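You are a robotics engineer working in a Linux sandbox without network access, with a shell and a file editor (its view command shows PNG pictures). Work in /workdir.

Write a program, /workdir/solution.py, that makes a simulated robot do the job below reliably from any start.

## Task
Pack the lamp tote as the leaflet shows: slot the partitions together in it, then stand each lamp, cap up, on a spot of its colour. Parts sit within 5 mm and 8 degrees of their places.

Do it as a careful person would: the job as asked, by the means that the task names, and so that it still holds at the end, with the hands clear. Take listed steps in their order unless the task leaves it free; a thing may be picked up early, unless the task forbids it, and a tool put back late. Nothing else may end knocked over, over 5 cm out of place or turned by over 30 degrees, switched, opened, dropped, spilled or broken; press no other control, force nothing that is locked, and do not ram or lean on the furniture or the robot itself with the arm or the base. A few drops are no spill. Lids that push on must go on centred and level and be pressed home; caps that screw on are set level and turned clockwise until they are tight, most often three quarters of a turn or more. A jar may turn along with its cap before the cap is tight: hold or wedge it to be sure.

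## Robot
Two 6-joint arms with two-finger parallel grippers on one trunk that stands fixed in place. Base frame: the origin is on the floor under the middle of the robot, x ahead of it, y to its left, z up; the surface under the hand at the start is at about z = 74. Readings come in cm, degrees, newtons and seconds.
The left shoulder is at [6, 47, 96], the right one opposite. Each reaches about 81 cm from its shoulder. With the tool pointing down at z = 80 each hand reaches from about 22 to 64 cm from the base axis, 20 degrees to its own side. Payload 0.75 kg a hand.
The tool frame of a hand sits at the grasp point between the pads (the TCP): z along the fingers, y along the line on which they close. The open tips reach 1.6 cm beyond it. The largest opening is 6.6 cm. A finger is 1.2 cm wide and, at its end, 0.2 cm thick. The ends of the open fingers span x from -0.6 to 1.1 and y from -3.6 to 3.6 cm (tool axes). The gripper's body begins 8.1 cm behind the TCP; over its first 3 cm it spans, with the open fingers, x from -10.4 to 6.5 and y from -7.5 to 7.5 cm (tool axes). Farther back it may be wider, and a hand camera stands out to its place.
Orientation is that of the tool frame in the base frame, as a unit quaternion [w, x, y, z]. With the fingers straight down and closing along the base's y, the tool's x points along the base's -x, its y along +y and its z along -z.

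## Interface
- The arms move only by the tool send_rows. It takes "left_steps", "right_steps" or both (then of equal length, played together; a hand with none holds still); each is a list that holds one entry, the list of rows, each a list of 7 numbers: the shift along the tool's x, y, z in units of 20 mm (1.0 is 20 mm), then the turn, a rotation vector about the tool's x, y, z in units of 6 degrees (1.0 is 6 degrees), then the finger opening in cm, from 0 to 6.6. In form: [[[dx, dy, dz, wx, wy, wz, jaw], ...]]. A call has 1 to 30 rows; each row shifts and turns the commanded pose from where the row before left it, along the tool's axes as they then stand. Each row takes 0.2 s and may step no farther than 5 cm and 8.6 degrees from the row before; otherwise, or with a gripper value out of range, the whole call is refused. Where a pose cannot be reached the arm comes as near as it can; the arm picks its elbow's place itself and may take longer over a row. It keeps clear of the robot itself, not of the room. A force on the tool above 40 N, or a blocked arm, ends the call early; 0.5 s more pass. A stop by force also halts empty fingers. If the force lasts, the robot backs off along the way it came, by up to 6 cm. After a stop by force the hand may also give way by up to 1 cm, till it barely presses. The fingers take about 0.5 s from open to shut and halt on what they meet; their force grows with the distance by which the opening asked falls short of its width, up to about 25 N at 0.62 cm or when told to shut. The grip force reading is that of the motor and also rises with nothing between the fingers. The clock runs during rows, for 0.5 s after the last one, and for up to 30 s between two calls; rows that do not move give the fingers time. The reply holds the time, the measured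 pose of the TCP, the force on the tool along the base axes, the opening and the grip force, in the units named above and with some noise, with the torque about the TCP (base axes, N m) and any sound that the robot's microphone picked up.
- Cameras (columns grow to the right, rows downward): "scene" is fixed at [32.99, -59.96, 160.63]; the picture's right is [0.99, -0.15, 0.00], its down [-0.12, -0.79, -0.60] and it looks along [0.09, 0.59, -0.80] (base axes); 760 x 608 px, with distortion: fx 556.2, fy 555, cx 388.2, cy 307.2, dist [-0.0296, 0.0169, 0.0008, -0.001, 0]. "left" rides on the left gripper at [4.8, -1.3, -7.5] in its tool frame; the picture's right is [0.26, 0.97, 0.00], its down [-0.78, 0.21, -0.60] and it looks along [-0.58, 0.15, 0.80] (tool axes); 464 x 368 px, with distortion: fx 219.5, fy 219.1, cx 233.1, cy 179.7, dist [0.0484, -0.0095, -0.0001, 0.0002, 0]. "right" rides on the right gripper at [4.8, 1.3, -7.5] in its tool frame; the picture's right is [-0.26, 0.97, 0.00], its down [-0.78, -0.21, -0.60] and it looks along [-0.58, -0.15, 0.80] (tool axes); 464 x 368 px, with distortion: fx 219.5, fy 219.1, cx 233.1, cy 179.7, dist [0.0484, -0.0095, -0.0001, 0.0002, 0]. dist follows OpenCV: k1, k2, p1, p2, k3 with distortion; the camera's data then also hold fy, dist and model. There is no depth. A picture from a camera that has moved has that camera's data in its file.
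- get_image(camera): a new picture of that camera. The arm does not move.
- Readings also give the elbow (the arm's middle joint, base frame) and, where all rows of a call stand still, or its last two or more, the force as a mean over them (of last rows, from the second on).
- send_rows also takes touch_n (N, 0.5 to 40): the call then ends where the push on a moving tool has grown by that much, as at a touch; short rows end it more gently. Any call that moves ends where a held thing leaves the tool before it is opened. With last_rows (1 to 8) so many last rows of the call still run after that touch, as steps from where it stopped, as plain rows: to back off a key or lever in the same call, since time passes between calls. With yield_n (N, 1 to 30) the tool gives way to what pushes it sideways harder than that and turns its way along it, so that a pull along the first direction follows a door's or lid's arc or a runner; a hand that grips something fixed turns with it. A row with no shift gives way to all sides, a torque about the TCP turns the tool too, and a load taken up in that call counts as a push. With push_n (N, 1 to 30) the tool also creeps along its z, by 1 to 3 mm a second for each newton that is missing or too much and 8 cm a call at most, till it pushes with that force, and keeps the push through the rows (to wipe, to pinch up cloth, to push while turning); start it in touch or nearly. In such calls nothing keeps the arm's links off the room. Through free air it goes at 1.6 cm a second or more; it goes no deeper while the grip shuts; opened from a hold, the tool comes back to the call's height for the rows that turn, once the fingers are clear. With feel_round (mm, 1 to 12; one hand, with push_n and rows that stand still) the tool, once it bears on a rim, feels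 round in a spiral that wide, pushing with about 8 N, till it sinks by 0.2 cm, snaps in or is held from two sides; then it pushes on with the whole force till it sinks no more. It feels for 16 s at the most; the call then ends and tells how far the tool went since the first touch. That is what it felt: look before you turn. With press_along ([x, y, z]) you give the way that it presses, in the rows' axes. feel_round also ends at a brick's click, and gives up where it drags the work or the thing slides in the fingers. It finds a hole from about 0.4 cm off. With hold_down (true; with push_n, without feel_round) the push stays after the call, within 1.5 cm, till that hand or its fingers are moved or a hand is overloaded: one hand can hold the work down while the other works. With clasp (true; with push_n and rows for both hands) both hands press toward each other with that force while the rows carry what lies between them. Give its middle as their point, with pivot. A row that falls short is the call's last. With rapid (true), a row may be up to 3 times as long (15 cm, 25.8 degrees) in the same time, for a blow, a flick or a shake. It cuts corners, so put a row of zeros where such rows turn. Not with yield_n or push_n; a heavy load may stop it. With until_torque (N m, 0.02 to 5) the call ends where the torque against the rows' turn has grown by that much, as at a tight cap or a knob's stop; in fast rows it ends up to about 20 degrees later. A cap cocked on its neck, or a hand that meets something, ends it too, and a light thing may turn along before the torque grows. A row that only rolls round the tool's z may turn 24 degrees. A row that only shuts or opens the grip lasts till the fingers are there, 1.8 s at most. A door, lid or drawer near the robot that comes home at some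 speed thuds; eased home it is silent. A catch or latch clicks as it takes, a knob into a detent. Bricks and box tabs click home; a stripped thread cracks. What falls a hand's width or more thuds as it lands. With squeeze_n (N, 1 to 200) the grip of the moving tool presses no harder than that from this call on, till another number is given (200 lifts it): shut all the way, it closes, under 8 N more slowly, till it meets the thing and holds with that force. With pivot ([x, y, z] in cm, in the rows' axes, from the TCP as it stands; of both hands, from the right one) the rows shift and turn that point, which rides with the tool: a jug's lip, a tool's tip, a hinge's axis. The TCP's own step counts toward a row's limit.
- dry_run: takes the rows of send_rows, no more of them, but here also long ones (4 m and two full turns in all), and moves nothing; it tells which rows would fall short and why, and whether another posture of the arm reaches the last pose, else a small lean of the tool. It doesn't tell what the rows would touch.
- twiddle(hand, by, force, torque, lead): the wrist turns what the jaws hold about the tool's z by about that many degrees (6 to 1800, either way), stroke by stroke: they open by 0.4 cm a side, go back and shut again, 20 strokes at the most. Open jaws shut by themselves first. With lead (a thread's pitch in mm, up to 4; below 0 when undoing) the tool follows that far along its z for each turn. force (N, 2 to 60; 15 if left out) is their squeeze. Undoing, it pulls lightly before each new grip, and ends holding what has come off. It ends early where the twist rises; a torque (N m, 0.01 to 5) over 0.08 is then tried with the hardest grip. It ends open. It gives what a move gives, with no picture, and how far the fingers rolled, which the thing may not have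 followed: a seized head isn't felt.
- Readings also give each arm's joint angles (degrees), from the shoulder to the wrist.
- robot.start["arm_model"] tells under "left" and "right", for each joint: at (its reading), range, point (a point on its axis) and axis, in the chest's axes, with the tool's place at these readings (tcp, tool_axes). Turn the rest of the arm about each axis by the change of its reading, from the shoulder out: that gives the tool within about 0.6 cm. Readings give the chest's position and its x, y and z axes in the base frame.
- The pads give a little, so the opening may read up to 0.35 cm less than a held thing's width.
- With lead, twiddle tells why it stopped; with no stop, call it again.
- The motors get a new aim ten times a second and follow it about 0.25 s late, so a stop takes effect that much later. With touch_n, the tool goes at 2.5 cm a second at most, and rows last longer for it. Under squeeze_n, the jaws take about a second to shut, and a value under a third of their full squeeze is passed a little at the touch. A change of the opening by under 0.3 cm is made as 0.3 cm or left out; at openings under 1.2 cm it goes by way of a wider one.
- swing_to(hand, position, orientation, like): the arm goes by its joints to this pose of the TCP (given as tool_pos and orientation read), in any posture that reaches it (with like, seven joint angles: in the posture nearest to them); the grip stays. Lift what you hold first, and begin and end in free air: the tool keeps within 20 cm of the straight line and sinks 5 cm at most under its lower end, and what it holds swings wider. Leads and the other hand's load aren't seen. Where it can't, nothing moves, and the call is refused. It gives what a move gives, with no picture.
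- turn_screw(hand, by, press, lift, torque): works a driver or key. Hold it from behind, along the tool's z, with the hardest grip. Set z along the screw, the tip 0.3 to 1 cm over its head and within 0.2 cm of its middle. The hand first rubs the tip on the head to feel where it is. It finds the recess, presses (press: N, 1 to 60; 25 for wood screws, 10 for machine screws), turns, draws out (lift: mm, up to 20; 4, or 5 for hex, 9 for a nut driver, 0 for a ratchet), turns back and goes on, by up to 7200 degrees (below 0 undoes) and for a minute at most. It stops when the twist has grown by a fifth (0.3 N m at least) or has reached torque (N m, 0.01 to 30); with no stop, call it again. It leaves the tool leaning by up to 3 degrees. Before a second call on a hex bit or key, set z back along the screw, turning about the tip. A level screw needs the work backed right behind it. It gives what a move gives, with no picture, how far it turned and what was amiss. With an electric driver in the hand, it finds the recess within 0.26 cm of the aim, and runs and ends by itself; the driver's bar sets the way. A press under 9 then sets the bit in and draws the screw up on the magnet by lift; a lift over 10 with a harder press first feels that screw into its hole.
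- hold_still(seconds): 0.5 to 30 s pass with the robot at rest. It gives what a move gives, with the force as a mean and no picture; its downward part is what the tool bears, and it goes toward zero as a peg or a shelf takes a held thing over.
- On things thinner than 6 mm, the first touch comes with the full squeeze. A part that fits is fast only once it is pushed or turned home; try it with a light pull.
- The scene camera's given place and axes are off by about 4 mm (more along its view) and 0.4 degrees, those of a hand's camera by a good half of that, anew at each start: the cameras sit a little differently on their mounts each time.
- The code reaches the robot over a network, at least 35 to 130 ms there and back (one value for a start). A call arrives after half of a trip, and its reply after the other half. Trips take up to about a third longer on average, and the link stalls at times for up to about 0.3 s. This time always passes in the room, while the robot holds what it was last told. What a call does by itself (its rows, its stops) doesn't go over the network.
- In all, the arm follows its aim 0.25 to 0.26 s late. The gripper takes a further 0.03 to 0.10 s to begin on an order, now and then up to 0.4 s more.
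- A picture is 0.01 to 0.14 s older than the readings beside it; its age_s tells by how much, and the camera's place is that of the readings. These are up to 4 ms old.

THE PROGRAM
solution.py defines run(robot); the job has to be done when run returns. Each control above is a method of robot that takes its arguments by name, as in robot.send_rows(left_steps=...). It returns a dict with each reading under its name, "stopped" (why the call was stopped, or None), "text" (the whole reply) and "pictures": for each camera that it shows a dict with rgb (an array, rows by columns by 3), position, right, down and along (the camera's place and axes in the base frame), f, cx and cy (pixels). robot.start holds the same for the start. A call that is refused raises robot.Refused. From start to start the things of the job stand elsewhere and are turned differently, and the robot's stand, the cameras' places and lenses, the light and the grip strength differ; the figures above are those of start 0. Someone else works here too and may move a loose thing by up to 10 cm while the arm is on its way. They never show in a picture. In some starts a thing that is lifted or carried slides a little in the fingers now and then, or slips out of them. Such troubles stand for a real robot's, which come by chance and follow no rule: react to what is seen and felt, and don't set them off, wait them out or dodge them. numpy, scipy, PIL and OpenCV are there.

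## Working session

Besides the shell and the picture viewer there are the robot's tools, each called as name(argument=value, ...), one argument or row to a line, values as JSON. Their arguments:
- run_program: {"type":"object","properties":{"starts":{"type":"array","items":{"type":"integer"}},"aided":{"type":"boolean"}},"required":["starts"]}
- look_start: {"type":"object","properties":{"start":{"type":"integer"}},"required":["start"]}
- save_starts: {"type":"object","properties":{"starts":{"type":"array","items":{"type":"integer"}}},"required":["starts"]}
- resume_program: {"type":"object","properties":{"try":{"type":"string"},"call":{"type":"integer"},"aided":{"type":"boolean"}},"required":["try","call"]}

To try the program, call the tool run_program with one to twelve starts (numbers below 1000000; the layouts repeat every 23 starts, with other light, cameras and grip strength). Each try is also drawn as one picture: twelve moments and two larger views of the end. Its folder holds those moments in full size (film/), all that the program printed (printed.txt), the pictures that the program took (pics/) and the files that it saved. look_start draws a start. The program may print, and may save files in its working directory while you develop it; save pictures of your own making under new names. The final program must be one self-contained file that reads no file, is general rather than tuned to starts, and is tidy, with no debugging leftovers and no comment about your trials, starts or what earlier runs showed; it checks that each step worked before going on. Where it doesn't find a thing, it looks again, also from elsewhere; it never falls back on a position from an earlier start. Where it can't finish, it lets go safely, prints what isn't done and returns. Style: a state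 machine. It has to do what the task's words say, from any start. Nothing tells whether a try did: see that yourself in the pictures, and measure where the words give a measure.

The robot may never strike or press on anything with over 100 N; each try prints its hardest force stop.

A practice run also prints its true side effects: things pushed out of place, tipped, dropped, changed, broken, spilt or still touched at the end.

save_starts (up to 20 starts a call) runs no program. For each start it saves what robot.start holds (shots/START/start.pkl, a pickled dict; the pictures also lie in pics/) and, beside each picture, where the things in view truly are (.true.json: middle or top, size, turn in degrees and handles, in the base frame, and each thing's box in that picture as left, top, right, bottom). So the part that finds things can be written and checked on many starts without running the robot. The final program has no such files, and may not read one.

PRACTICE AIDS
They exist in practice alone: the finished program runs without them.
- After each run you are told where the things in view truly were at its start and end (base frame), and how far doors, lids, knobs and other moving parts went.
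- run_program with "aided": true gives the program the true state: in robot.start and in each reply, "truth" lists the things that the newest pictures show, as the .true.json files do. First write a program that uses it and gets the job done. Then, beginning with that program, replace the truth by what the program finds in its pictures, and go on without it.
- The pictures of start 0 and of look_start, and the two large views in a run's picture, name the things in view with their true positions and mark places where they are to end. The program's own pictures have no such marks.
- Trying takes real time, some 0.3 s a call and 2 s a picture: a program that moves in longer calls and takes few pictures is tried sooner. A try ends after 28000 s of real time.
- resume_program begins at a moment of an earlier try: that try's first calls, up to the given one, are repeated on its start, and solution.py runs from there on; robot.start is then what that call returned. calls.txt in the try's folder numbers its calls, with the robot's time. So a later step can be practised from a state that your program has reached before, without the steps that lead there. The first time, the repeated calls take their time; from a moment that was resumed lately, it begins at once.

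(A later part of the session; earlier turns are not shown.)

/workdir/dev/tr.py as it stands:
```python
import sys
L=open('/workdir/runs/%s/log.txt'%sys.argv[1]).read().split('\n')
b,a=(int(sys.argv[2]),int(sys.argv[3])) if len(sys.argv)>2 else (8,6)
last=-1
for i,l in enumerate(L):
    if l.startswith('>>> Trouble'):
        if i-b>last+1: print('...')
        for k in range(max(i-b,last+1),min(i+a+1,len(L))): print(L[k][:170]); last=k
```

run_program(
  starts=[1,6,9,20,21,12,19,8],
  aided=true,
)

```text
start 1: the program ran to its end; ended at 1214 s after 518 calls; force stops 0; side effects: none; picture: runs/017_start1/film.png
truly, at the start (base frame, cm): grey lamp tote middle [49.7, 6.6, 76.7], turned -87.0 degrees; long partition middle [61.7, 0.1, 77.3], turned -93.0 degrees; short partition middle [48.4, -18.3, 77.3], turned -9.0 degrees; short partition middle [47.8, -22.3, 77.3], turned -9.0 degrees; short partition middle [47.2, -26.2, 77.3], turned -9.0 degrees; short partition middle [46.6, -30.2, 77.3], turned -9.0 degrees; red reflector lamp middle [74.3, 34.1, 77.8], turned 38.0 degrees; red reflector lamp middle [35.1, -3.9, 77.8], turned 5.0 degrees; yellow reflector lamp middle [43.8, 49.0, 77.8], turned 60.0 degrees; yellow reflector lamp middle [53.3, 46.2, 77.8], turned -83.0 degrees; green reflector lamp middle [32.8, -16.3, 77.8], turned -101.0 degrees; green reflector lamp middle [50.4, 32.3, 77.8], turned 133.0 degrees; blue reflector lamp middle [42.1, 28.7, 77.8], turned -85.0 degrees; blue reflector lamp middle [33.9, 3.0, 77.8], turned -2.0 degrees; white reflector lamp middle [66.4, 28.9, 77.8], turned 176.0 degrees; white reflector lamp middle [33.2, 18.4, 77.8], turned -124.0 degrees
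truly, at the end (base frame, cm): grey lamp tote middle [49.6, 6.5, 76.7], turned -86.0 degrees; long partition middle [49.7, 6.4, 76.9], turned 94.0 degrees; short partition middle [49.1, 15.0, 76.9], turned -176.0 degrees; short partition middle [49.5, 9.2, 76.9], turned 3.0 degrees; short partition middle [50.2, -2.1, 76.9], turned 5.0 degrees; short partition middle [49.9, 3.6, 76.9], turned -177.0 degrees; red reflector lamp middle [51.8, 18.1, 78.2], turned 103.0 degrees; red reflector lamp middle [46.2, 17.5, 78.2], turned 25.0 degrees; yellow reflector lamp middle [46.6, 12.0, 78.2], turned 19.0 degrees; yellow reflector lamp middle [52.2, 12.3, 78.2], turned -123.0 degrees; green reflector lamp middle [47.0, 6.4, 78.2], turned -55.0 degrees; green reflector lamp middle [52.6, 6.6, 78.2], turned 101.0 degrees; blue reflector lamp middle [52.9, 0.9, 78.2], turned -156.0 degrees; blue reflector lamp middle [47.3, 0.8, 78.2], turned -3.0 degrees; white reflector lamp middle [47.6, -5.2, 78.2], turned 135.0 degrees; white reflector lamp middle [53.3, -4.5, 78.2], turned -120.0 degrees
The tote is packed.
calls 518 pics 180 clock 1213.7 cpu 54

start 6: the program ran to its end; ended at 963 s after 421 calls; force stops 0; side effects: none; picture: runs/017_start6/film.png
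truly, at the start (base frame, cm): grey lamp tote middle [49.0, 7.5, 76.7], turned -88.0 degrees; long partition middle [61.6, 10.7, 77.3], turned -89.0 degrees; short partition middle [54.4, -12.3, 77.3], turned 13.0 degrees; short partition middle [55.3, -16.2, 77.3], turned 13.0 degrees; short partition middle [56.2, -20.1, 77.3], turned 13.0 degrees; short partition middle [57.1, -24.0, 77.3], turned 13.0 degrees; red reflector lamp middle [35.4, 39.3, 77.8], turned 29.0 degrees; red reflector lamp middle [41.1, -17.7, 77.8], turned -144.0 degrees; yellow reflector lamp middle [72.4, 31.7, 77.8], turned 87.0 degrees; yellow reflector lamp middle [54.6, 26.8, 77.8], turned -81.0 degrees; green reflector lamp middle [39.2, -37.2, 77.8], turned 48.0 degrees; green reflector lamp middle [70.9, 25.0, 77.8], turned 0.0 degrees; blue reflector lamp middle [43.9, 28.9, 77.8], turned 142.0 degrees; blue reflector lamp middle [37.4, -6.1, 77.8], turned 12.0 degrees; white reflector lamp middle [50.9, 39.7, 77.8], turned -120.0 degrees; white reflector lamp middle [37.8, 18.2, 77.8], turned 76.0 degrees
truly, at the end (base frame, cm): grey lamp tote middle [49.1, 7.4, 76.7], turned -88.0 degrees; long partition middle [49.1, 7.5, 76.9], turned -88.0 degrees; short partition middle [49.2, 4.7, 76.9], turned -179.0 degrees; short partition middle [49.3, -1.1, 76.9], turned 1.0 degrees; short partition middle [49.0, 10.3, 76.9], turned -179.0 degrees; short partition middle [48.9, 16.0, 76.9], turned -178.0 degrees; red reflector lamp middle [46.0, 18.7, 78.2], turned 0.0 degrees; yellow reflector lamp middle [46.1, 13.3, 78.2], turned 148.0 degrees; yellow reflector lamp middle [51.8, 13.3, 78.2], turned -94.0 degrees; green reflector lamp middle [39.2, -37.2, 77.8], turned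 48.0 degrees; green reflector lamp middle [65.4, 33.2, 76.0], turned 38.0 degrees; blue reflector lamp middle [43.9, 28.9, 77.8], turned 142.0 degrees; blue reflector lamp middle [37.4, -6.1, 77.8], turned 12.0 degrees; white reflector lamp middle [50.9, 39.7, 77.8], turned -120.0 degrees; white reflector lamp middle [37.8, 18.2, 77.8], turned 76.0 degrees; narrow partition holder middle [61.9, 10.7, 75.1], turned -89.0 degrees
Trouble in fetch: the left arm was stopped: stopped in row 11 (left hand): the held thing left the tool; the commanded pose is now the measured one
Not done: green lamp, green lamp, blue lamp, blue lamp, white lamp, white lamp
calls 421 pics 156 clock 963.0 cpu 53

start 9: the program ran to its end; ended at 1161 s after 513 calls; force stops 0; side effects: none; picture: runs/017_start9/film.png
truly, at the start (base frame, cm): grey lamp tote middle [49.0, -5.9, 76.7], turned 87.0 degrees; long partition middle [62.3, -2.6, 77.3], turned -81.0 degrees; short partition middle [66.9, -30.1, 77.3], turned -24.0 degrees; short partition middle [65.3, -33.7, 77.3], turned -24.0 degrees; short partition middle [63.6, -37.4, 77.3], turned -24.0 degrees; short partition middle [62.0, -41.0, 77.3], turned -24.0 degrees; red reflector lamp middle [56.6, 26.7, 77.8], turned -178.0 degrees; red reflector lamp middle [34.0, -7.0, 77.8], turned 106.0 degrees; yellow reflector lamp middle [54.4, 16.9, 77.8], turned -177.0 degrees; yellow reflector lamp middle [44.3, 23.4, 77.8], turned 145.0 degrees; green reflector lamp middle [38.7, -29.1, 77.8], turned 83.0 degrees; green reflector lamp middle [35.5, 6.1, 77.8], turned -6.0 degrees; blue reflector lamp middle [30.3, 17.5, 77.8], turned -102.0 degrees; blue reflector lamp middle [44.7, -42.8, 77.8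], turned -53.0 degrees; white reflector lamp middle [39.8, 35.1, 77.8], turned -78.0 degrees; white reflector lamp middle [62.9, 16.5, 77.8], turned 69.0 degrees
truly, at the end (base frame, cm): grey lamp tote middle [48.9, -5.8, 76.7], turned 87.0 degrees; long partition middle [48.9, -5.9, 76.9], turned -93.0 degrees; short partition middle [49.3, 2.7, 76.9], turned -3.0 degrees; short partition middle [49.0, -3.0, 76.9], turned -5.0 degrees; short partition middle [48.7, -8.7, 76.9], turned -3.0 degrees; short partition middle [48.4, -14.4, 76.9], turned -3.0 degrees; red reflector lamp middle [51.2, -17.3, 78.2], turned 119.0 degrees; red reflector lamp middle [45.4, -16.9, 78.2], turned 87.0 degrees; yellow reflector lamp middle [45.8, -11.4, 78.2], turned 120.0 degrees; yellow reflector lamp middle [51.4, -11.7, 78.2], turned 22.0 degrees; green reflector lamp middle [46.2, -5.4, 78.2], turned 124.0 degrees; green reflector lamp middle [51.7, -6.0, 78.2], turned -24.0 degrees; blue reflector lamp middle [52.1, -0.6, 78.2], turned -165.0 degrees; blue reflector lamp middle [46.4, 0.1, 78.2], turned 34.0 degrees; white reflector lamp middle [46.7, 5.7, 78.2], turned -141.0 degrees; white reflector lamp middle [52.5, 5.2, 78.2], turned 49.0 degrees
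The tote is packed.
calls 513 pics 180 clock 1161.1 cpu 53

start 20: the program ran to its end; ended at 1166 s after 525 calls; force stops 0; side effects: none; picture: runs/017_start20/film.png
truly, at the start (base frame, cm): grey lamp tote middle [47.8, -13.5, 76.7], turned -91.0 degrees; long partition middle [65.4, -8.1, 77.3], turned -89.0 degrees; short partition middle [58.4, -40.6, 77.3], turned -37.0 degrees; short partition middle [56.1, -43.8, 77.3], turned -37.0 degrees; short partition middle [53.7, -47.0, 77.3], turned -37.0 degrees; short partition middle [51.3, -50.2, 77.3], turned -37.0 degrees; red reflector lamp middle [34.4, 10.8, 77.8], turned 153.0 degrees; red reflector lamp middle [33.9, -29.2, 77.8], turned 105.0 degrees; yellow reflector lamp middle [35.4, -0.2, 77.8], turned 66.0 degrees; yellow reflector lamp middle [50.2, 9.5, 77.8], turned 142.0 degrees; green reflector lamp middle [33.1, -39.8, 77.8], turned -111.0 degrees; green reflector lamp middle [36.3, 23.1, 77.8], turned -116.0 degrees; blue reflector lamp middle [58.4, 8.8, 77.8], turned -98.0 degrees; blue reflector lamp middle [35.6, -17.8, 77.8], turned 52.0 degrees; white reflector lamp middle [66.2, 20.2, 77.8], turned 132.0 degrees; white reflector lamp middle [48.9, 18.2, 77.8], turned 67.0 degrees
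truly, at the end (base frame, cm): grey lamp tote middle [48.2, -13.5, 76.7], turned -90.0 degrees; long partition middle [48.2, -13.5, 76.9], turned -90.0 degrees; short partition middle [48.2, -16.3, 76.9], turned 0.0 degrees; short partition middle [48.1, -22.1, 76.9], turned -1.0 degrees; short partition middle [48.2, -10.7, 76.9], turned 0.0 degrees; short partition middle [48.2, -5.0, 76.9], turned -1.0 degrees; red reflector lamp middle [51.1, -2.1, 78.2], turned 137.0 degrees; red reflector lamp middle [45.6, -1.9, 78.2], turned 165.0 degrees; yellow reflector lamp middle [51.1, -7.8, 78.2], turned 51.0 degrees; yellow reflector lamp middle [45.5, -7.9, 78.2], turned 157.0 degrees; green reflector lamp middle [45.4, -13.5, 78.2], turned -82.0 degrees; green reflector lamp middle [51.3, -13.4, 78.2], turned -161.0 degrees; blue reflector lamp middle [51.1, -19.2, 78.2], turned -144.0 degrees; blue reflector lamp middle [45.4, -19.2, 78.2], turned 52.0 degrees; white reflector lamp middle [45.4, -24.7, 78.2], turned -50.0 degrees; white reflector lamp middle [51.2, -24.8, 78.2], turned 22.0 degrees
The tote is packed.
calls 525 pics 192 clock 1166.3 cpu 62

start 21: the program ran to its end; ended at 1189 s after 546 calls; force stops 0; side effects: none; picture: runs/017_start21/film.png
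truly, at the start (base frame, cm): grey lamp tote middle [46.5, 6.3, 76.7], turned -90.0 degrees; long partition middle [60.4, 6.0, 77.3], turned -88.0 degrees; short partition middle [58.8, -25.5, 77.3], turned -39.0 degrees; short partition middle [56.3, -28.6, 77.3], turned -39.0 degrees; short partition middle [53.8, -31.8, 77.3], turned -39.0 degrees; short partition middle [51.3, -34.9, 77.3], turned -39.0 degrees; red reflector lamp middle [32.5, 38.0, 77.8], turned 87.0 degrees; red reflector lamp middle [33.4, -36.0, 77.8], turned -168.0 degrees; yellow reflector lamp middle [66.1, 19.9, 77.8], turned -86.0 degrees; yellow reflector lamp middle [71.7, 31.7, 77.8], turned 162.0 degrees; green reflector lamp middle [37.0, -16.3, 77.8], turned -172.0 degrees; green reflector lamp middle [62.9, 41.8, 77.8], turned -134.0 degrees; blue reflector lamp middle [43.7, 31.8, 77.8], turned -157.0 degrees; blue reflector lamp middle [33.4, 0.6, 77.8], turned -50.0 degrees; white reflector lamp middle [33.0, 29.7, 77.8], turned 33.0 degrees; white reflector lamp middle [34.7, 19.3, 77.8], turned -170.0 degrees
truly, at the end (base frame, cm): grey lamp tote middle [46.6, 6.3, 76.7], turned -90.0 degrees; long partition middle [46.7, 6.4, 76.9], turned -90.0 degrees; short partition middle [46.7, 14.9, 76.9], turned -179.0 degrees; short partition middle [46.6, 9.2, 76.9], turned 180.0 degrees; short partition middle [46.6, 3.5, 76.9], turned -1.0 degrees; short partition middle [46.6, -2.2, 76.9], turned -1.0 degrees; red reflector lamp middle [44.0, 17.5, 78.2], turned 71.0 degrees; red reflector lamp middle [49.6, 17.6, 78.2], turned -120.0 degrees; yellow reflector lamp middle [49.4, 11.8, 78.2], turned -177.0 degrees; yellow reflector lamp middle [43.8, 12.0, 78.2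], turned -139.0 degrees; green reflector lamp middle [43.8, 6.5, 78.2], turned 128.0 degrees; green reflector lamp middle [49.6, 6.1, 78.2], turned -165.0 degrees; blue reflector lamp middle [43.9, 0.5, 78.2], turned -177.0 degrees; blue reflector lamp middle [49.6, 0.6, 78.2], turned -31.0 degrees; white reflector lamp middle [49.7, -5.0, 78.2], turned 74.0 degrees; white reflector lamp middle [43.8, -5.1, 78.2], turned -126.0 degrees
Trouble in fetch: the left arm was stopped: stopped in row 6 (left hand): the held thing left the tool; the commanded pose is now the measured one
Trouble in fetch: the left arm was stopped: stopped in row 7 (left hand): the held thing left the tool; the commanded pose is now the measured one
The tote is packed.
calls 546 pics 189 clock 1188.5 cpu 62

start 12: the program ran to its end; ended at 1059 s after 478 calls; force stops 0; side effects: none; picture: runs/017_start12/film.png
truly, at the start (base frame, cm): grey lamp tote middle [43.0, -5.8, 76.7], turned -94.0 degrees; long partition middle [58.5, 0.9, 77.3], turned -77.0 degrees; short partition middle [48.8, -26.4, 77.3], turned -3.0 degrees; short partition middle [48.6, -30.4, 77.3], turned -3.0 degrees; short partition middle [48.4, -34.4, 77.3], turned -3.0 degrees; short partition middle [48.2, -38.3, 77.3], turned -3.0 degrees; red reflector lamp middle [40.1, 28.8, 77.8], turned 96.0 degrees; red reflector lamp middle [30.5, -28.0, 77.8], turned -91.0 degrees; yellow reflector lamp middle [62.8, 21.9, 77.8], turned -172.0 degrees; yellow reflector lamp middle [71.6, 25.1, 77.8], turned -150.0 degrees; green reflector lamp middle [60.0, -21.0, 77.8], turned -121.0 degrees; green reflector lamp middle [51.1, 35.9, 77.8], turned 86.0 degrees; blue reflector lamp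 middle [43.9, 18.6, 77.8], turned -40.0 degrees; blue reflector lamp middle [28.3, -9.2, 77.8], turned -118.0 degrees; white reflector lamp middle [32.4, 18.9, 77.8], turned -37.0 degrees; white reflector lamp middle [43.3, 42.0, 77.8], turned -176.0 degrees
truly, at the end (base frame, cm): grey lamp tote middle [42.9, -5.9, 76.7], turned -94.0 degrees; long partition middle [43.0, -5.9, 76.9], turned -94.0 degrees; short partition middle [42.7, -8.7, 76.9], turned -5.0 degrees; short partition middle [42.3, -14.4, 76.9], turned -4.0 degrees; short partition middle [43.6, 2.6, 76.9], turned 175.0 degrees; short partition middle [43.2, -3.0, 76.9], turned -5.0 degrees; red reflector lamp middle [46.7, 5.2, 78.2], turned 31.0 degrees; red reflector lamp middle [41.1, 6.0, 78.2], turned -140.0 degrees; yellow reflector lamp middle [46.4, -0.6, 78.2], turned 169.0 degrees; yellow reflector lamp middle [40.6, 0.0, 78.2], turned 101.0 degrees; green reflector lamp middle [46.0, -6.0, 78.2], turned -110.0 degrees; green reflector lamp middle [40.3, -5.8, 78.2], turned -15.0 degrees; blue reflector lamp middle [39.9, -11.3, 78.2], turned -119.0 degrees; blue reflector lamp middle [45.4, -11.6, 78.2], turned -138.0 degrees; white reflector lamp middle [44.9, -17.3, 78.2], turned 34.0 degrees; white reflector lamp middle [39.3, -17.2, 78.2], turned -135.0 degrees
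The tote is packed.
calls 478 pics 176 clock 1059.1 cpu 52

start 19: the program ran to its end; ended at 1204 s after 560 calls; force stops 0; side effects: none; picture: runs/017_start19/film.png
truly, at the start (base frame, cm): grey lamp tote middle [50.3, -4.0, 76.7], turned -87.0 degrees; long partition middle [63.2, -15.0, 77.3], turned -95.0 degrees; short partition middle [46.9, -22.8, 77.3], turned -3.0 degrees; short partition middle [46.7, -26.8, 77.3], turned -3.0 degrees; short partition middle [46.4, -30.8, 77.3], turned -3.0 degrees; short partition middle [46.2, -34.8, 77.3], turned -3.0 degrees; red reflector lamp middle [56.0, 16.7, 77.8], turned -21.0 degrees; red reflector lamp middle [57.6, -40.2, 77.8], turned 2.0 degrees; yellow reflector lamp middle [35.4, -0.1, 77.8], turned -111.0 degrees; yellow reflector lamp middle [34.6, 23.9, 77.8], turned 144.0 degrees; green reflector lamp middle [31.9, -28.4, 77.8], turned 120.0 degrees; green reflector lamp middle [71.4, 20.9, 77.8], turned -120.0 degrees; blue reflector lamp middle [46.5, 18.8, 77.8], turned -160.0 degrees; blue reflector lamp middle [36.6, -8.8, 77.8], turned -15.0 degrees; white reflector lamp middle [47.5, 30.7, 77.8], turned 21.0 degrees; white reflector lamp middle [34.7, 7.5, 77.8], turned 176.0 degrees
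truly, at the end (base frame, cm): grey lamp tote middle [50.9, -3.5, 76.7], turned -87.0 degrees; long partition middle [50.9, -3.4, 76.9], turned -87.0 degrees; short partition middle [50.7, -0.6, 76.9], turned 4.0 degrees; short partition middle [50.4, 5.0, 76.9], turned 3.0 degrees; short partition middle [51.0, -6.3, 76.9], turned 2.0 degrees; short partition middle [51.4, -12.0, 76.9], turned 3.0 degrees; red reflector lamp middle [53.2, 8.0, 78.2], turned -33.0 degrees; red reflector lamp middle [47.5, 7.8, 78.2], turned 80.0 degrees; yellow reflector lamp middle [53.5, 2.4, 78.2], turned -93.0 degrees; yellow reflector lamp middle [47.6, 2.1, 78.2], turned 178.0 degrees; green reflector lamp middle [53.8, -3.1, 78.2], turned 63.0 degrees; green reflector lamp middle [47.9, -3.4, 78.2], turned -102.0 degrees; blue reflector lamp middle [48.4, -9.3, 78.2], turned -67.0 degrees; blue reflector lamp middle [54.1, -9.0, 78.2], turned -27.0 degrees; white reflector lamp middle [54.5, -14.6, 78.2], turned -22.0 degrees; white reflector lamp middle [48.7, -15.0, 78.2], turned 164.0 degrees
Trouble in insert: the long partition does not go in
Trouble in insert: the long partition does not go in
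Trouble in insert: the red lamp does not go in
The tote is packed.
calls 560 pics 197 clock 1204.2 cpu 56

start 8: the program ran to its end; ended at 1050 s after 470 calls; force stops 0; side effects: none; picture: runs/017_start8/film.png
truly, at the start (base frame, cm): grey lamp tote middle [39.8, -4.4, 76.7], turned -93.0 degrees; long partition middle [51.4, -1.6, 77.3], turned -92.0 degrees; short partition middle [40.4, -30.6, 77.3], turned -18.0 degrees; short partition middle [39.2, -34.4, 77.3], turned -18.0 degrees; short partition middle [37.9, -38.2, 77.3], turned -18.0 degrees; short partition middle [36.7, -42.0, 77.3], turned -18.0 degrees; red reflector lamp middle [57.5, 12.9, 77.8], turned 64.0 degrees; red reflector lamp middle [25.1, -37.9, 77.8], turned -17.0 degrees; yellow reflector lamp middle [38.0, 35.1, 77.8], turned -144.0 degrees; yellow reflector lamp middle [50.5, 24.0, 77.8], turned -31.0 degrees; green reflector lamp middle [51.0, -43.7, 77.8], turned -174.0 degrees; green reflector lamp middle [29.7, 28.1, 77.8], turned 83.0 degrees; blue reflector lamp middle [23.4, -6.9, 77.8], turned 28.0 degrees; blue reflector lamp middle [24.4, -18.9, 77.8], turned -73.0 degrees; white reflector lamp middle [63.4, 29.8, 77.8], turned 100.0 degrees; white reflector lamp middle [38.4, 18.2, 77.8], turned -31.0 degrees
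truly, at the end (base frame, cm): grey lamp tote middle [39.9, -4.2, 76.7], turned -93.0 degrees; long partition middle [39.8, -4.1, 76.9], turned -93.0 degrees; short partition middle [40.3, 4.3, 76.9], turned -3.0 degrees; short partition middle [40.0, -1.3, 76.9], turned -3.0 degrees; short partition middle [39.8, -7.0, 76.9], turned -1.0 degrees; short partition middle [39.5, -12.7, 76.9], turned -3.0 degrees; red reflector lamp middle [43.3, 7.0, 78.2], turned 46.0 degrees; red reflector lamp middle [37.6, 7.5, 78.2], turned -79.0 degrees; yellow reflector lamp middle [37.5, 1.6, 78.2], turned -177.0 degrees; yellow reflector lamp middle [43.0, 1.4, 78.2], turned -49.0 degrees; green reflector lamp middle [42.8, -4.1, 78.2], turned -131.0 degrees; green reflector lamp middle [37.2, -4.2, 78.2], turned 5.0 degrees; blue reflector lamp middle [36.9, -9.7, 78.2], turned -5.0 degrees; blue reflector lamp middle [42.6, -10.0, 78.2], turned -91.0 degrees; white reflector lamp middle [36.6, -15.5, 78.2], turned 21.0 degrees; white reflector lamp middle [42.1, -15.7, 78.2], turned 56.0 degrees
Trouble in fetch: the fingers did not get round the long partition
The tote is packed.
calls 470 pics 170 clock 1050.0 cpu 54
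```

```bash
cd /workdir; python dev/chk.py 017_start{1,9,20,21,12,19,8}; for s in 6 21 19 8; do echo == $s; python dev/tr.py 017_start$s 7 5; done
```

```text
017_start1 15 max 0.30 1 lo(0.1,0.1 0d) sh(0.0,0.1 0d) sh(0.1,0.1 -1d) sh(0.1,0.1 -1d) sh(0.1,-0.0 1d) re(0.2,0.2) re(-0.0,0.2) ye(0.0,0.2) ye(0.1,0.1) gr(-0.1,0.2) gr(0.1,0.1) bl(-0.2,0.2) bl(0.1,0.1) wh(0.1,0.0) wh(-0.2,0.1)
017_start9 15 max 0.35 2 lo(-0.1,-0.0 0d) sh(-0.1,0.0 0d) sh(-0.1,0.0 0d) sh(-0.0,0.0 -2d) sh(-0.0,0.0 0d) re(0.0,-0.0) re(0.1,0.1) ye(-0.1,0.0) ye(-0.1,-0.0) gr(-0.1,0.0) gr(0.3,-0.1) bl(-0.3,-0.1) bl(0.1,-0.0) wh(-0.2,-0.2) wh(-0.0,-0.1)
017_start20 15 max 0.32 1 lo(0.0,0.0 0d) sh(0.1,-0.0 -1d) sh(0.0,-0.0 0d) sh(-0.1,0.0 0d) sh(0.1,-0.1 -1d) re(-0.2,0.2) re(0.0,0.0) ye(0.1,0.1) ye(0.0,0.0) gr(0.0,0.0) gr(-0.1,0.2) bl(0.0,0.0) bl(0.0,0.0) wh(-0.2,0.0) wh(-0.1,0.1)
017_start21 15 max 0.32 1 lo(-0.1,0.1 0d) sh(-0.0,0.1 1d) sh(-0.0,0.0 0d) sh(-0.1,0.0 -1d) sh(-0.1,0.0 -1d) re(0.2,0.2) re(0.1,0.1) ye(0.0,0.0) ye(0.2,-0.1) gr(-0.2,0.0) gr(0.2,0.1) bl(0.1,0.1) bl(-0.0,0.1) wh(-0.0,0.0) wh(-0.1,0.2)
017_start12 15 max 0.41 1 lo(-0.0,0.1 0d) sh(0.0,0.1 -1d) sh(-0.1,0.1 -1d) sh(-0.0,-0.0 -1d) sh(-0.0,-0.0 0d) re(-0.3,0.2) re(0.1,0.2) ye(-0.0,0.1) ye(0.2,0.3) gr(0.1,0.2) gr(-0.1,0.2) bl(-0.1,0.2) bl(-0.2,0.0) wh(0.1,0.0) wh(-0.2,-0.1)
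017_start19 15 max 0.30 1 lo(-0.1,0.0 0d) sh(0.0,-0.1 0d) sh(-0.1,-0.0 1d) sh(-0.0,-0.0 -1d) sh(-0.0,0.1 0d) re(-0.1,0.0) re(0.0,0.0) ye(-0.1,-0.2) ye(-0.1,0.1) gr(-0.3,-0.1) gr(-0.2,0.1) bl(-0.0,0.0) bl(-0.0,0.1) wh(-0.0,0.1) wh(-0.1,0.2)
017_start8 15 max 0.26 2 lo(-0.1,-0.1 0d) sh(0.0,-0.0 0d) sh(-0.1,-0.1 0d) sh(-0.0,0.0 2d) sh(-0.0,0.0 0d) re(-0.2,-0.1) re(0.0,-0.0) ye(0.0,0.1) ye(-0.1,-0.0) gr(0.1,0.2) gr(-0.3,0.0) bl(-0.1,0.1) bl(-0.0,0.1) wh(0.1,0.1) wh(-0.0,-0.1)
== 6
...
   v135 confirms ['green '] missing []
   v136 left tote None 0/0
   v136 confirms ['green '] missing []
   settle 0.19 -> 0.19 in 0
   settle 0.14 -> 0.14 in 0
   grip left (0, 14) width 2.47 force 12.4
   STOPPED send_rows stopped in row 11 (left hand): the held thing left the tool; the commanded pose is now the measured one []
>>> Trouble in fetch: the left arm was stopped: stopped in row 11 (left hand): the held thing left the tool; the commanded pose is now the measured one
RECOVER t=853 call=374 cpu=47
   grip left (2.2,) width 2.21 force 0.0
SEARCH t=860 call=379 cpu=47
   v137 left tote None 0/0
   v137 confirms [] missing ['green lamp']
== 21
...
   v102 confirms ['wide h', 'red la', 'green '] missing []
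   v103 left tote False 10/37
   v103 confirms ['wide h', 'red la', 'green '] missing []
   settle 0.12 -> 0.12 in 0
   settle 0.12 -> 0.12 in 0
   grip left (0, 14) width 2.49 force 12.2
   STOPPED send_rows stopped in row 6 (left hand): the held thing left the tool; the commanded pose is now the measured one []
>>> Trouble in fetch: the left arm was stopped: stopped in row 6 (left hand): the held thing left the tool; the commanded pose is now the measured one
RECOVER t=639 call=287 cpu=37
   grip left (2.2,) width 2.19 force 0.0
SEARCH t=646 call=292 cpu=38
   v104 right tote True 149/180 [ 0.01  0.01  0.05 -0.07  0.03 -0.01] jumps 0 est-true [ 0.12 -0.38  0.  ] dyaw -0.7 tilt 0.0/0
   v104 confirms ['leafle', 'blue l', 'yellow', 'green ', 'red la'] missing []
...
   v150 confirms ['blue l', 'wide h'] missing []
   v151 left tote True 65/86 [-0.   -0.01  0.02  0.04  0.02  0.  ] jumps 0 est-true [ 0.1  -0.35  0.  ] dyaw -0.7 tilt 0.0/0
   v151 confirms ['blue l', 'wide h'] missing []
   settle 0.14 -> 0.14 in 0
   settle 0.17 -> 0.17 in 0
   grip left (0, 14) width 2.49 force 12.0
   STOPPED send_rows stopped in row 7 (left hand): the held thing left the tool; the commanded pose is now the measured one []
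>>> Trouble in fetch: the left arm was stopped: stopped in row 7 (left hand): the held thing left the tool; the commanded pose is now the measured one
RECOVER t=934 call=429 cpu=52
   grip left (2.2,) width 2.19 force 0.2
SEARCH t=941 call=434 cpu=52
   v152 left tote True 185/194 [ 0.01 -0.04  0.01  0.02 -0.03 -0.  ] jumps 0 est-true [ 0.1  -0.36  0.  ] dyaw -0.7 tilt 0.0/0
   v152 confirms ['wide h', 'blue l'] missing []
== 19
...
   settle 0.16 -> 0.09 in 1
   lower True off [ 0.04  0.03  0.12 -0.04  0.03 -0.09] F [-13.4, -9.0, 0.4]
   v27 left tote True 174/182 [-0.04  0.01  0.05  0.02 -0.01  0.  ] jumps 0 est-true [0.15 0.28 0.  ] dyaw 0.3 tilt 0.0/0
   v28 right tote True 135/148 [-0.04 -0.07 -0.05 -0.01  0.02  0.  ] jumps 0 est-true [0.14 0.28 0.  ] dyaw 0.3 tilt 0.0/0
   v[27, 28] load True 135/145 slid [-0.04 -0.06 -0.45  0.07  0.01  0.04] w 0.21 est-true [0.16 0.24 0.  ] dyaw -0.2 tilt 1.9/2
   lower True off [-0.09 -0.01  0.05 -0.1  -0.16 -0.02] F [1.4, 0.1, 3.3]
   lower False off [-0.85 -0.62  0.07  0.11 -0.37  0.65] F [0.9, -0.1, 10.4]
>>> Trouble in insert: the long partition does not go in
RECOVER t=199 call=80 cpu=10
CARRY t=206 call=84 cpu=10
INSERT t=206 call=84 cpu=10 right x -6.4 z 3.3 tilt 20 flip 0 lean 0 cost 0.11
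   v29 left tote True 252/275 [-0.06  0.05 -0.11  0.06  0.2   0.01] jumps 0 est-true [0.1  0.27 0.  ] dyaw 0.2 tilt 0.0/0
   v30 right tote True 173/187 [-0.04 -0.06 -0.11  0.01  0.02 -0.01] jumps 0 est-true [0.1  0.29 0.  ] dyaw 0.1 tilt 0.0/0
...
   v32 right tote True 135/151 [-0.05 -0.06 -0.12 -0.    0.01 -0.  ] jumps 0 est-true [0.09 0.27 0.  ] dyaw 0.1 tilt 0.0/0
   v[31, 32] load True 140/149 slid [-0.17 -0.23 -0.49  0.05  0.    0.09] w 0.21 est-true [0.09 0.25 0.06] dyaw 0.4 tilt 1.7/2
   lower True off [ 0.21  0.06 -0.45 -0.09 -0.07 -0.51] F [-8.7, -7.2, 2.6]
   lower True off [-0.02  0.11 -0.14  0.06 -0.09  0.15] F [4.6, 3.8, -5.4]
   v33 left tote True 179/189 [-0.   -0.01 -0.16  0.08  0.19  0.02] jumps 0 est-true [0.16 0.23 0.  ] dyaw -0.0 tilt 0.0/0
   v34 right tote True 138/151 [-0.04 -0.08 -0.22 -0.03  0.03  0.01] jumps 0 est-true [0.14 0.25 0.  ] dyaw -0.2 tilt 0.0/0
   v[33, 34] load True 137/149 slid [ 0.23 -2.57  0.17 -0.    0.01 -0.04] w 0.21 est-true [0.09 0.24 0.02] dyaw 0.6 tilt 2.6/2
>>> Trouble in insert: the long partition does not go in
RECOVER t=229 call=100 cpu=11
CARRY t=236 call=104 cpu=11
INSERT t=236 call=104 cpu=11 right x -6.4 z 3.2 tilt 21 flip 0 lean 0 cost 0.11
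   v35 left tote True 256/273 [-0.03  0.04  0.02  0.02  0.02  0.01] jumps 0 est-true [0.16 0.27 0.  ] dyaw -0.1 tilt 0.0/0
   v36 right tote True 178/191 [-0.04 -0.06 -0.06  0.   -0.01  0.  ] jumps 0 est-true [0.15 0.26 0.  ] dyaw -0.2 tilt 0.0/0
...
   v[96, 97] load True 102/109 slid [-0.05  0.56  0.03 -0.    0.01  0.07] w 2.46 est-true [ 0.13  0.15 -0.1 ] dyaw 0.0 tilt 0.4/1
   settle 0.64 -> 0.11 in 5
   lower True off [ 0.01 -0.18  0.09  0.05  0.02 -0.02] F [5.3, 7.2, 2.6]
   lower True off [-0.05 -0.38  0.06  0.08 -0.06  0.21] F [-8.1, -12.7, 2.3]
   v98 left tote True 155/173 [-0.03 -0.01 -0.09 -0.06  0.04 -0.01] jumps 0 est-true [0.03 0.26 0.  ] dyaw -0.1 tilt 0.0/0
   v99 right tote True 54/68 [-0.02 -0.05  0.11  0.09 -0.02 -0.  ] jumps 0 est-true [0.08 0.24 0.  ] dyaw -0.1 tilt 0.0/0
   v[98, 99] load True 46/53 slid [ 0.06 -4.65 -0.02  0.11  0.01 -0.32] w 2.46 est-true [0.07 0.15 0.18] dyaw 0.0 tilt 5.1/1
>>> Trouble in insert: the red lamp does not go in
RECOVER t=588 call=280 cpu=27
CARRY t=596 call=284 cpu=27
SET_DOWN t=596 call=284 cpu=27
   v100 right tote True 71/106 [-0.   -0.   -0.24  0.05 -0.04 -0.  ] jumps 0 est-true [0.12 0.21 0.  ] dyaw -0.3 tilt 0.0/0
   v100 confirms ['yellow', 'blue l', 'red la'] missing []
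== 8
...
FETCH t=149 call=53 cpu=8 long partition [51.22 -1.66 74.8 ] right x -5.4 z 3.5 tilt 10 flip 0 lean 0 cost 0.24 goal [0. 0.]
   v21 right tote True 89/99 [-0.01  0.01 -0.09 -0.02  0.02  0.01] jumps 0 est-true [-0.17  0.    0.  ] dyaw 0.0 tilt 0.0/0
   v21 confirms ['red la', 'yellow', 'narrow'] missing []
   v22 right tote None 48/57
   v22 confirms ['red la', 'narrow'] missing []
   settle 0.49 -> 0.12 in 1
   settle 0.42 -> 0.71 in 4
>>> Trouble in fetch: the fingers did not get round the long partition
RECOVER t=174 call=63 cpu=10
CHOOSE t=181 call=67 cpu=10
FETCH t=181 call=67 cpu=10 long partition [51.24 -1.64 74.8 ] right x -5.4 z 3.5 tilt 10 flip 0 lean 0 cost 0.25 goal [0. 0.]
   v23 right tote True 92/107 [-0.02  0.02 -0.07 -0.02  0.    0.01] jumps 0 est-true [-0.17  0.    0.  ] dyaw 0.0 tilt 0.0/0
   v23 confirms ['red la', 'yellow', 'narrow'] missing []
```

View /workdir/runs/017_start6/film.png

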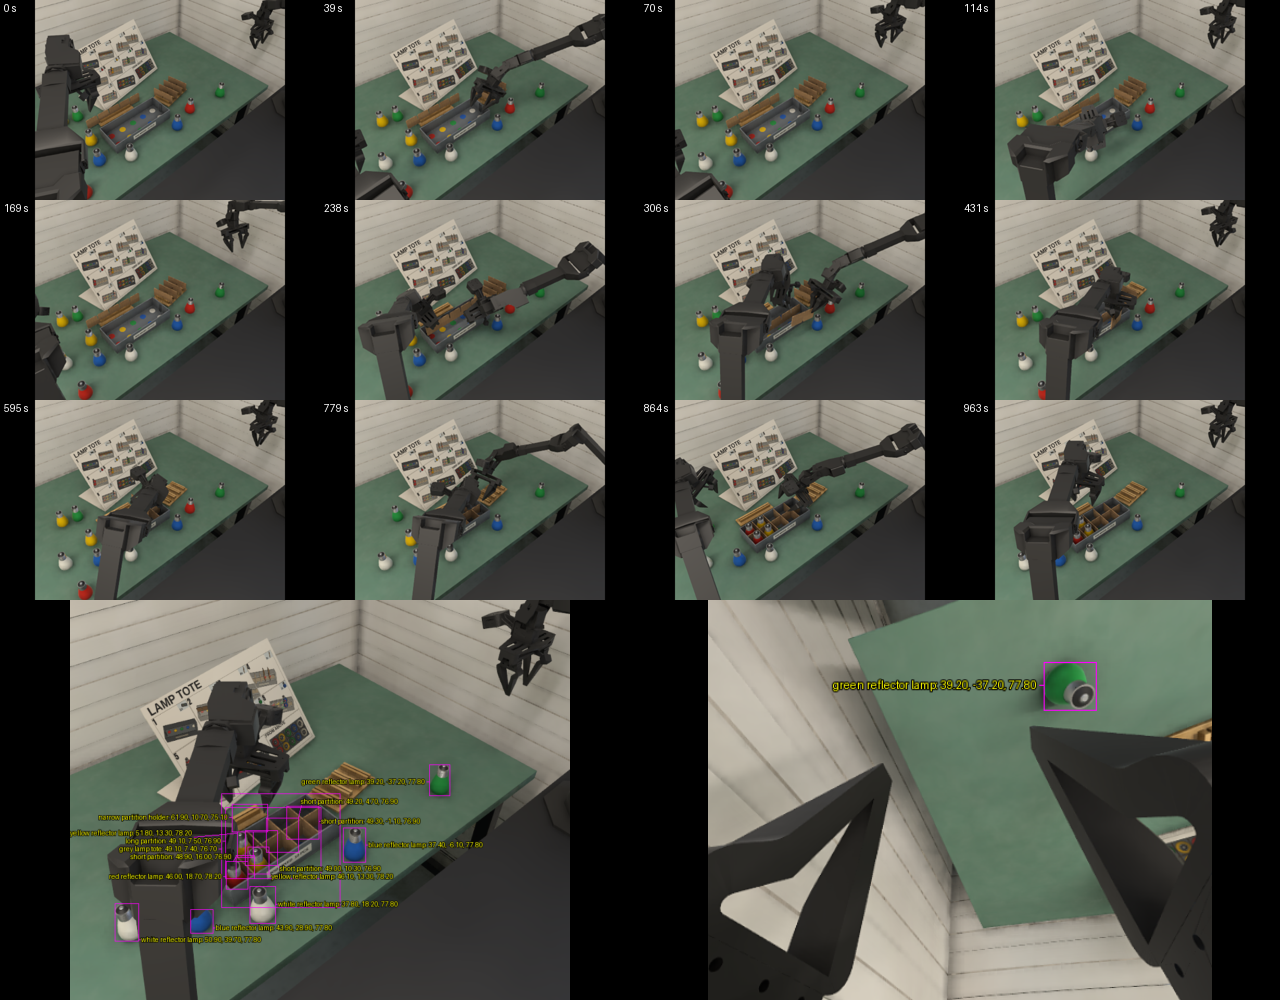

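```bash
cd /workdir; cat dev/show.py; cat src/b_kin.py | sed -n 1,85p; grep -n "def tool_axes" -A12 src/a_math.py; grep -n "def seen_from\|def twisted\|def spread\|def flat_pose\|def flat_of\|def distance" -A7 src/a_math.py; grep -l "held thing left" runs/*/log.txt; python dev/show.py 017_start6 137 139 140 143
```

```text
import sys; sys.path.insert(0,'/workdir/dev')
from lib import *
r=Replay(int(sys.argv[1]) if sys.argv[1].isdigit() else sys.argv[1]); ns=sys.argv[2:]
sc=2 if len(ns)<=4 else 1.3
ims=[r.show(int(n.rstrip('+')),sc,n.endswith('+')) for n in ns]
h,w=368*sc,464*sc
mont([cv2.resize(i,(int(w),int(h))) for i in ims],'/workdir/tmp/a.png',2 if len(ns)<=4 else 3,1)
# ---------------------------------------------------------------- kinematics

JOINTS = [0, 1, 3, 4, 5, 6]
LINK_TO_TOOL = np.array([[0.0, 0, 1], [0, 1, 0], [-1, 0, 0]])


def turn_x(a):
    c, s = np.cos(a), np.sin(a)
    return np.array([[1, 0, 0], [0, c, -s], [0, s, c]])


def turn_y(a):
    c, s = np.cos(a), np.sin(a)
    return np.array([[c, 0, s], [0, 1, 0], [-s, 0, c]])


def turn_z(a):
    c, s = np.cos(a), np.sin(a)
    return np.array([[c, -s, 0], [s, c, 0], [0, 0, 1]])


class Chain:
    """Geometry of one arm: waist, shoulder, elbow and a three-axis wrist."""

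    def __init__(self, start, side):
        model = start['arm_model'][side]
        points = np.array(model['point'])
        at = np.array(model['at'])[JOINTS] * DEG
        self.mirror = np.sign(model['axis'][0][2])
        self.shoulder = points[1] + np.round(start['chest position'])
        upper = points[3] - points[1]
        self.upper = np.linalg.norm(upper)
        self.fore = np.linalg.norm(points[5] - points[3])
        self.hand = np.linalg.norm(model['tcp'] - points[5])
        self.crank = np.arctan2(upper @ heading(self.mirror * at[0]), upper[2]) - at[1]
        self.low, self.high = np.array(model['range'])[JOINTS].T * DEG

    def frames(self, q):
        """Tool pose, elbow, wrist and the six joint axes."""
        base = turn_z(self.mirror * q[0])
        lean = q[1] + self.crank
        elbow = self.shoulder + self.upper * base @ [np.sin(lean), 0, np.cos(lean)]
        fore = base @ turn_y(q[1] + q[2] - np.pi / 2)
        wrist = elbow + self.fore * fore[:, 0]
        link = fore @ turn_x(self.mirror * q[3]) @ turn_y(q[4])
        R = link @ turn_x(self.mirror * q[5]) @ LINK_TO_TOOL
        axes = np.array([self.mirror * UP, base[:, 1], base[:, 1], self.mirror * fore[:, 0],
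                         link[:, 1], self.mirror * link[:, 0]])
        return pose(R, wrist + self.hand * link[:, 0]), elbow, wrist, axes

    def fk(self, q):
        return self.frames(q)[0]

    def jacobian(self, q):
        T, elbow, wrist, axes = self.frames(q)
        pivots = np.array([self.shoulder, self.shoulder, elbow, wrist, wrist, wrist])
        return np.vstack([axes.T, np.cross(axes, T[:3, 3] - pivots).T])

    def ik(self, T):
        """Joint angles with the elbow up and the wrist bent down, or None beyond reach."""
        w = T[:3, 3] - self.hand * T[:3, 2] - self.shoulder
        d = np.linalg.norm(w)
        c = (d * d - self.upper ** 2 - self.fore ** 2) / (2 * self.upper * self.fore)
        if abs(c) >= 1:
            return None
        bend, waist = np.arccos(c), np.arctan2(w[1], w[0])
        lean = np.arctan2(np.hypot(w[0], w[1]), w[2]) - np.arctan2(
            self.fore * np.sin(bend), self.upper + self.fore * c)
        q1, q2 = lean - self.crank, bend + self.crank
        M = (turn_z(waist) @ turn_y(q1 + q2 - np.pi / 2)).T @ T[:3, :3] @ LINK_TO_TOOL.T
        return np.array([self.mirror * waist, q1, q2, self.mirror * np.arctan2(M[1, 0], -M[2, 0]),
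                         np.arccos(np.clip(M[0, 0], -1, 1)),
                         self.mirror * np.arctan2(M[0, 1], M[0, 2])])

    def read(self, reply, side):
        """Joint angles, sharpened by the finer reading of the tool's place."""
        q = np.array(reply[side + '_joint angles'])[JOINTS] * DEG
        w, x, y, z = reply[side + '_orientation']
        T = pose(Rotation.from_quat([x, y, z, w]).as_matrix(), reply[side + '_tool_pos'])
        weight = 1 / np.r_[[0.04 * DEG] * 3, [0.01] * 3]
        A = np.vstack([self.jacobian(q) * weight[:, None], np.eye(6) / (0.04 * DEG)])
        b = np.r_[twist_between(self.fk(q), T) * weight, np.zeros(6)]
        return q + np.linalg.lstsq(A, b, rcond=None)[0]


102:def tool_axes(azimuth, tilt, flipped=False):
103-    """Fingers leaning by tilt toward azimuth, jaws level; the camera trails unless flipped."""
104-    R = rot([0, 0, azimuth]) @ rot([0, -tilt, 0])
105-    return R @ np.diag([1.0, -1, -1] if flipped else [-1.0, 1, -1])
106-
107-
108-def grid(*axes):
109-    return np.stack(np.meshgrid(*axes, indexing='ij'), -1).reshape(-1, len(axes)).astype(float)
110-
111-
56:def flat_pose(x, y, yaw, z=TABLE_Z):
57-    return pose(rot([0, 0, yaw]), [x, y, z])
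58-
59-
60:def flat_of(T):
61-    return np.array([T[0, 3], T[1, 3], np.arctan2(T[1, 0], T[0, 0])])
62-
63-
64-def shifted(T, d):
65-    return pose(T[:3, :3], T[:3, 3] + d)
66-
67-
68:def twisted(T, x):
69-    """T turned by x[:3] about its own origin and shifted by x[3:], both along the outer axes."""
70-    return pose(rot(x[:3]) @ T[:3, :3], T[:3, 3] + x[3:])
71-
72-
73-def twist_between(A, B):
74-    """The x for which twisted(A, x) is B."""
75-    return np.r_[rotvec(B[:3, :3] @ A[:3, :3].T), B[:3, 3] - A[:3, 3]]
--
78:def spread(turn, shift):
79-    """Covariance of a twist from standard deviations in degrees and cm."""
80-    return np.diag(np.r_[np.ones(3) * turn * DEG, np.ones(3) * shift] ** 2)
81-
82-
83:def seen_from(frame, cov, origin):
84-    """A twist's covariance, given about a frame's origin and axes, about origin and the outer axes."""
85-    A = np.kron(np.eye(2), frame[:3, :3])
86-    A[3:, :3] = np.cross(origin - frame[:3, 3], np.eye(3)) @ frame[:3, :3]
87-    return A @ cov @ A.T
88-
89-
90:def distance(A, B):
91-    return np.linalg.norm(A[:3, 3] - B[:3, 3])
92-
93-
94-def wrap(a):
95-    return (a + np.pi) % (2 * np.pi) - np.pi
96-
97-
runs/012_start3/log.txt
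runs/013_start1/log.txt
runs/017_start21/log.txt
runs/017_start6/log.txt
```

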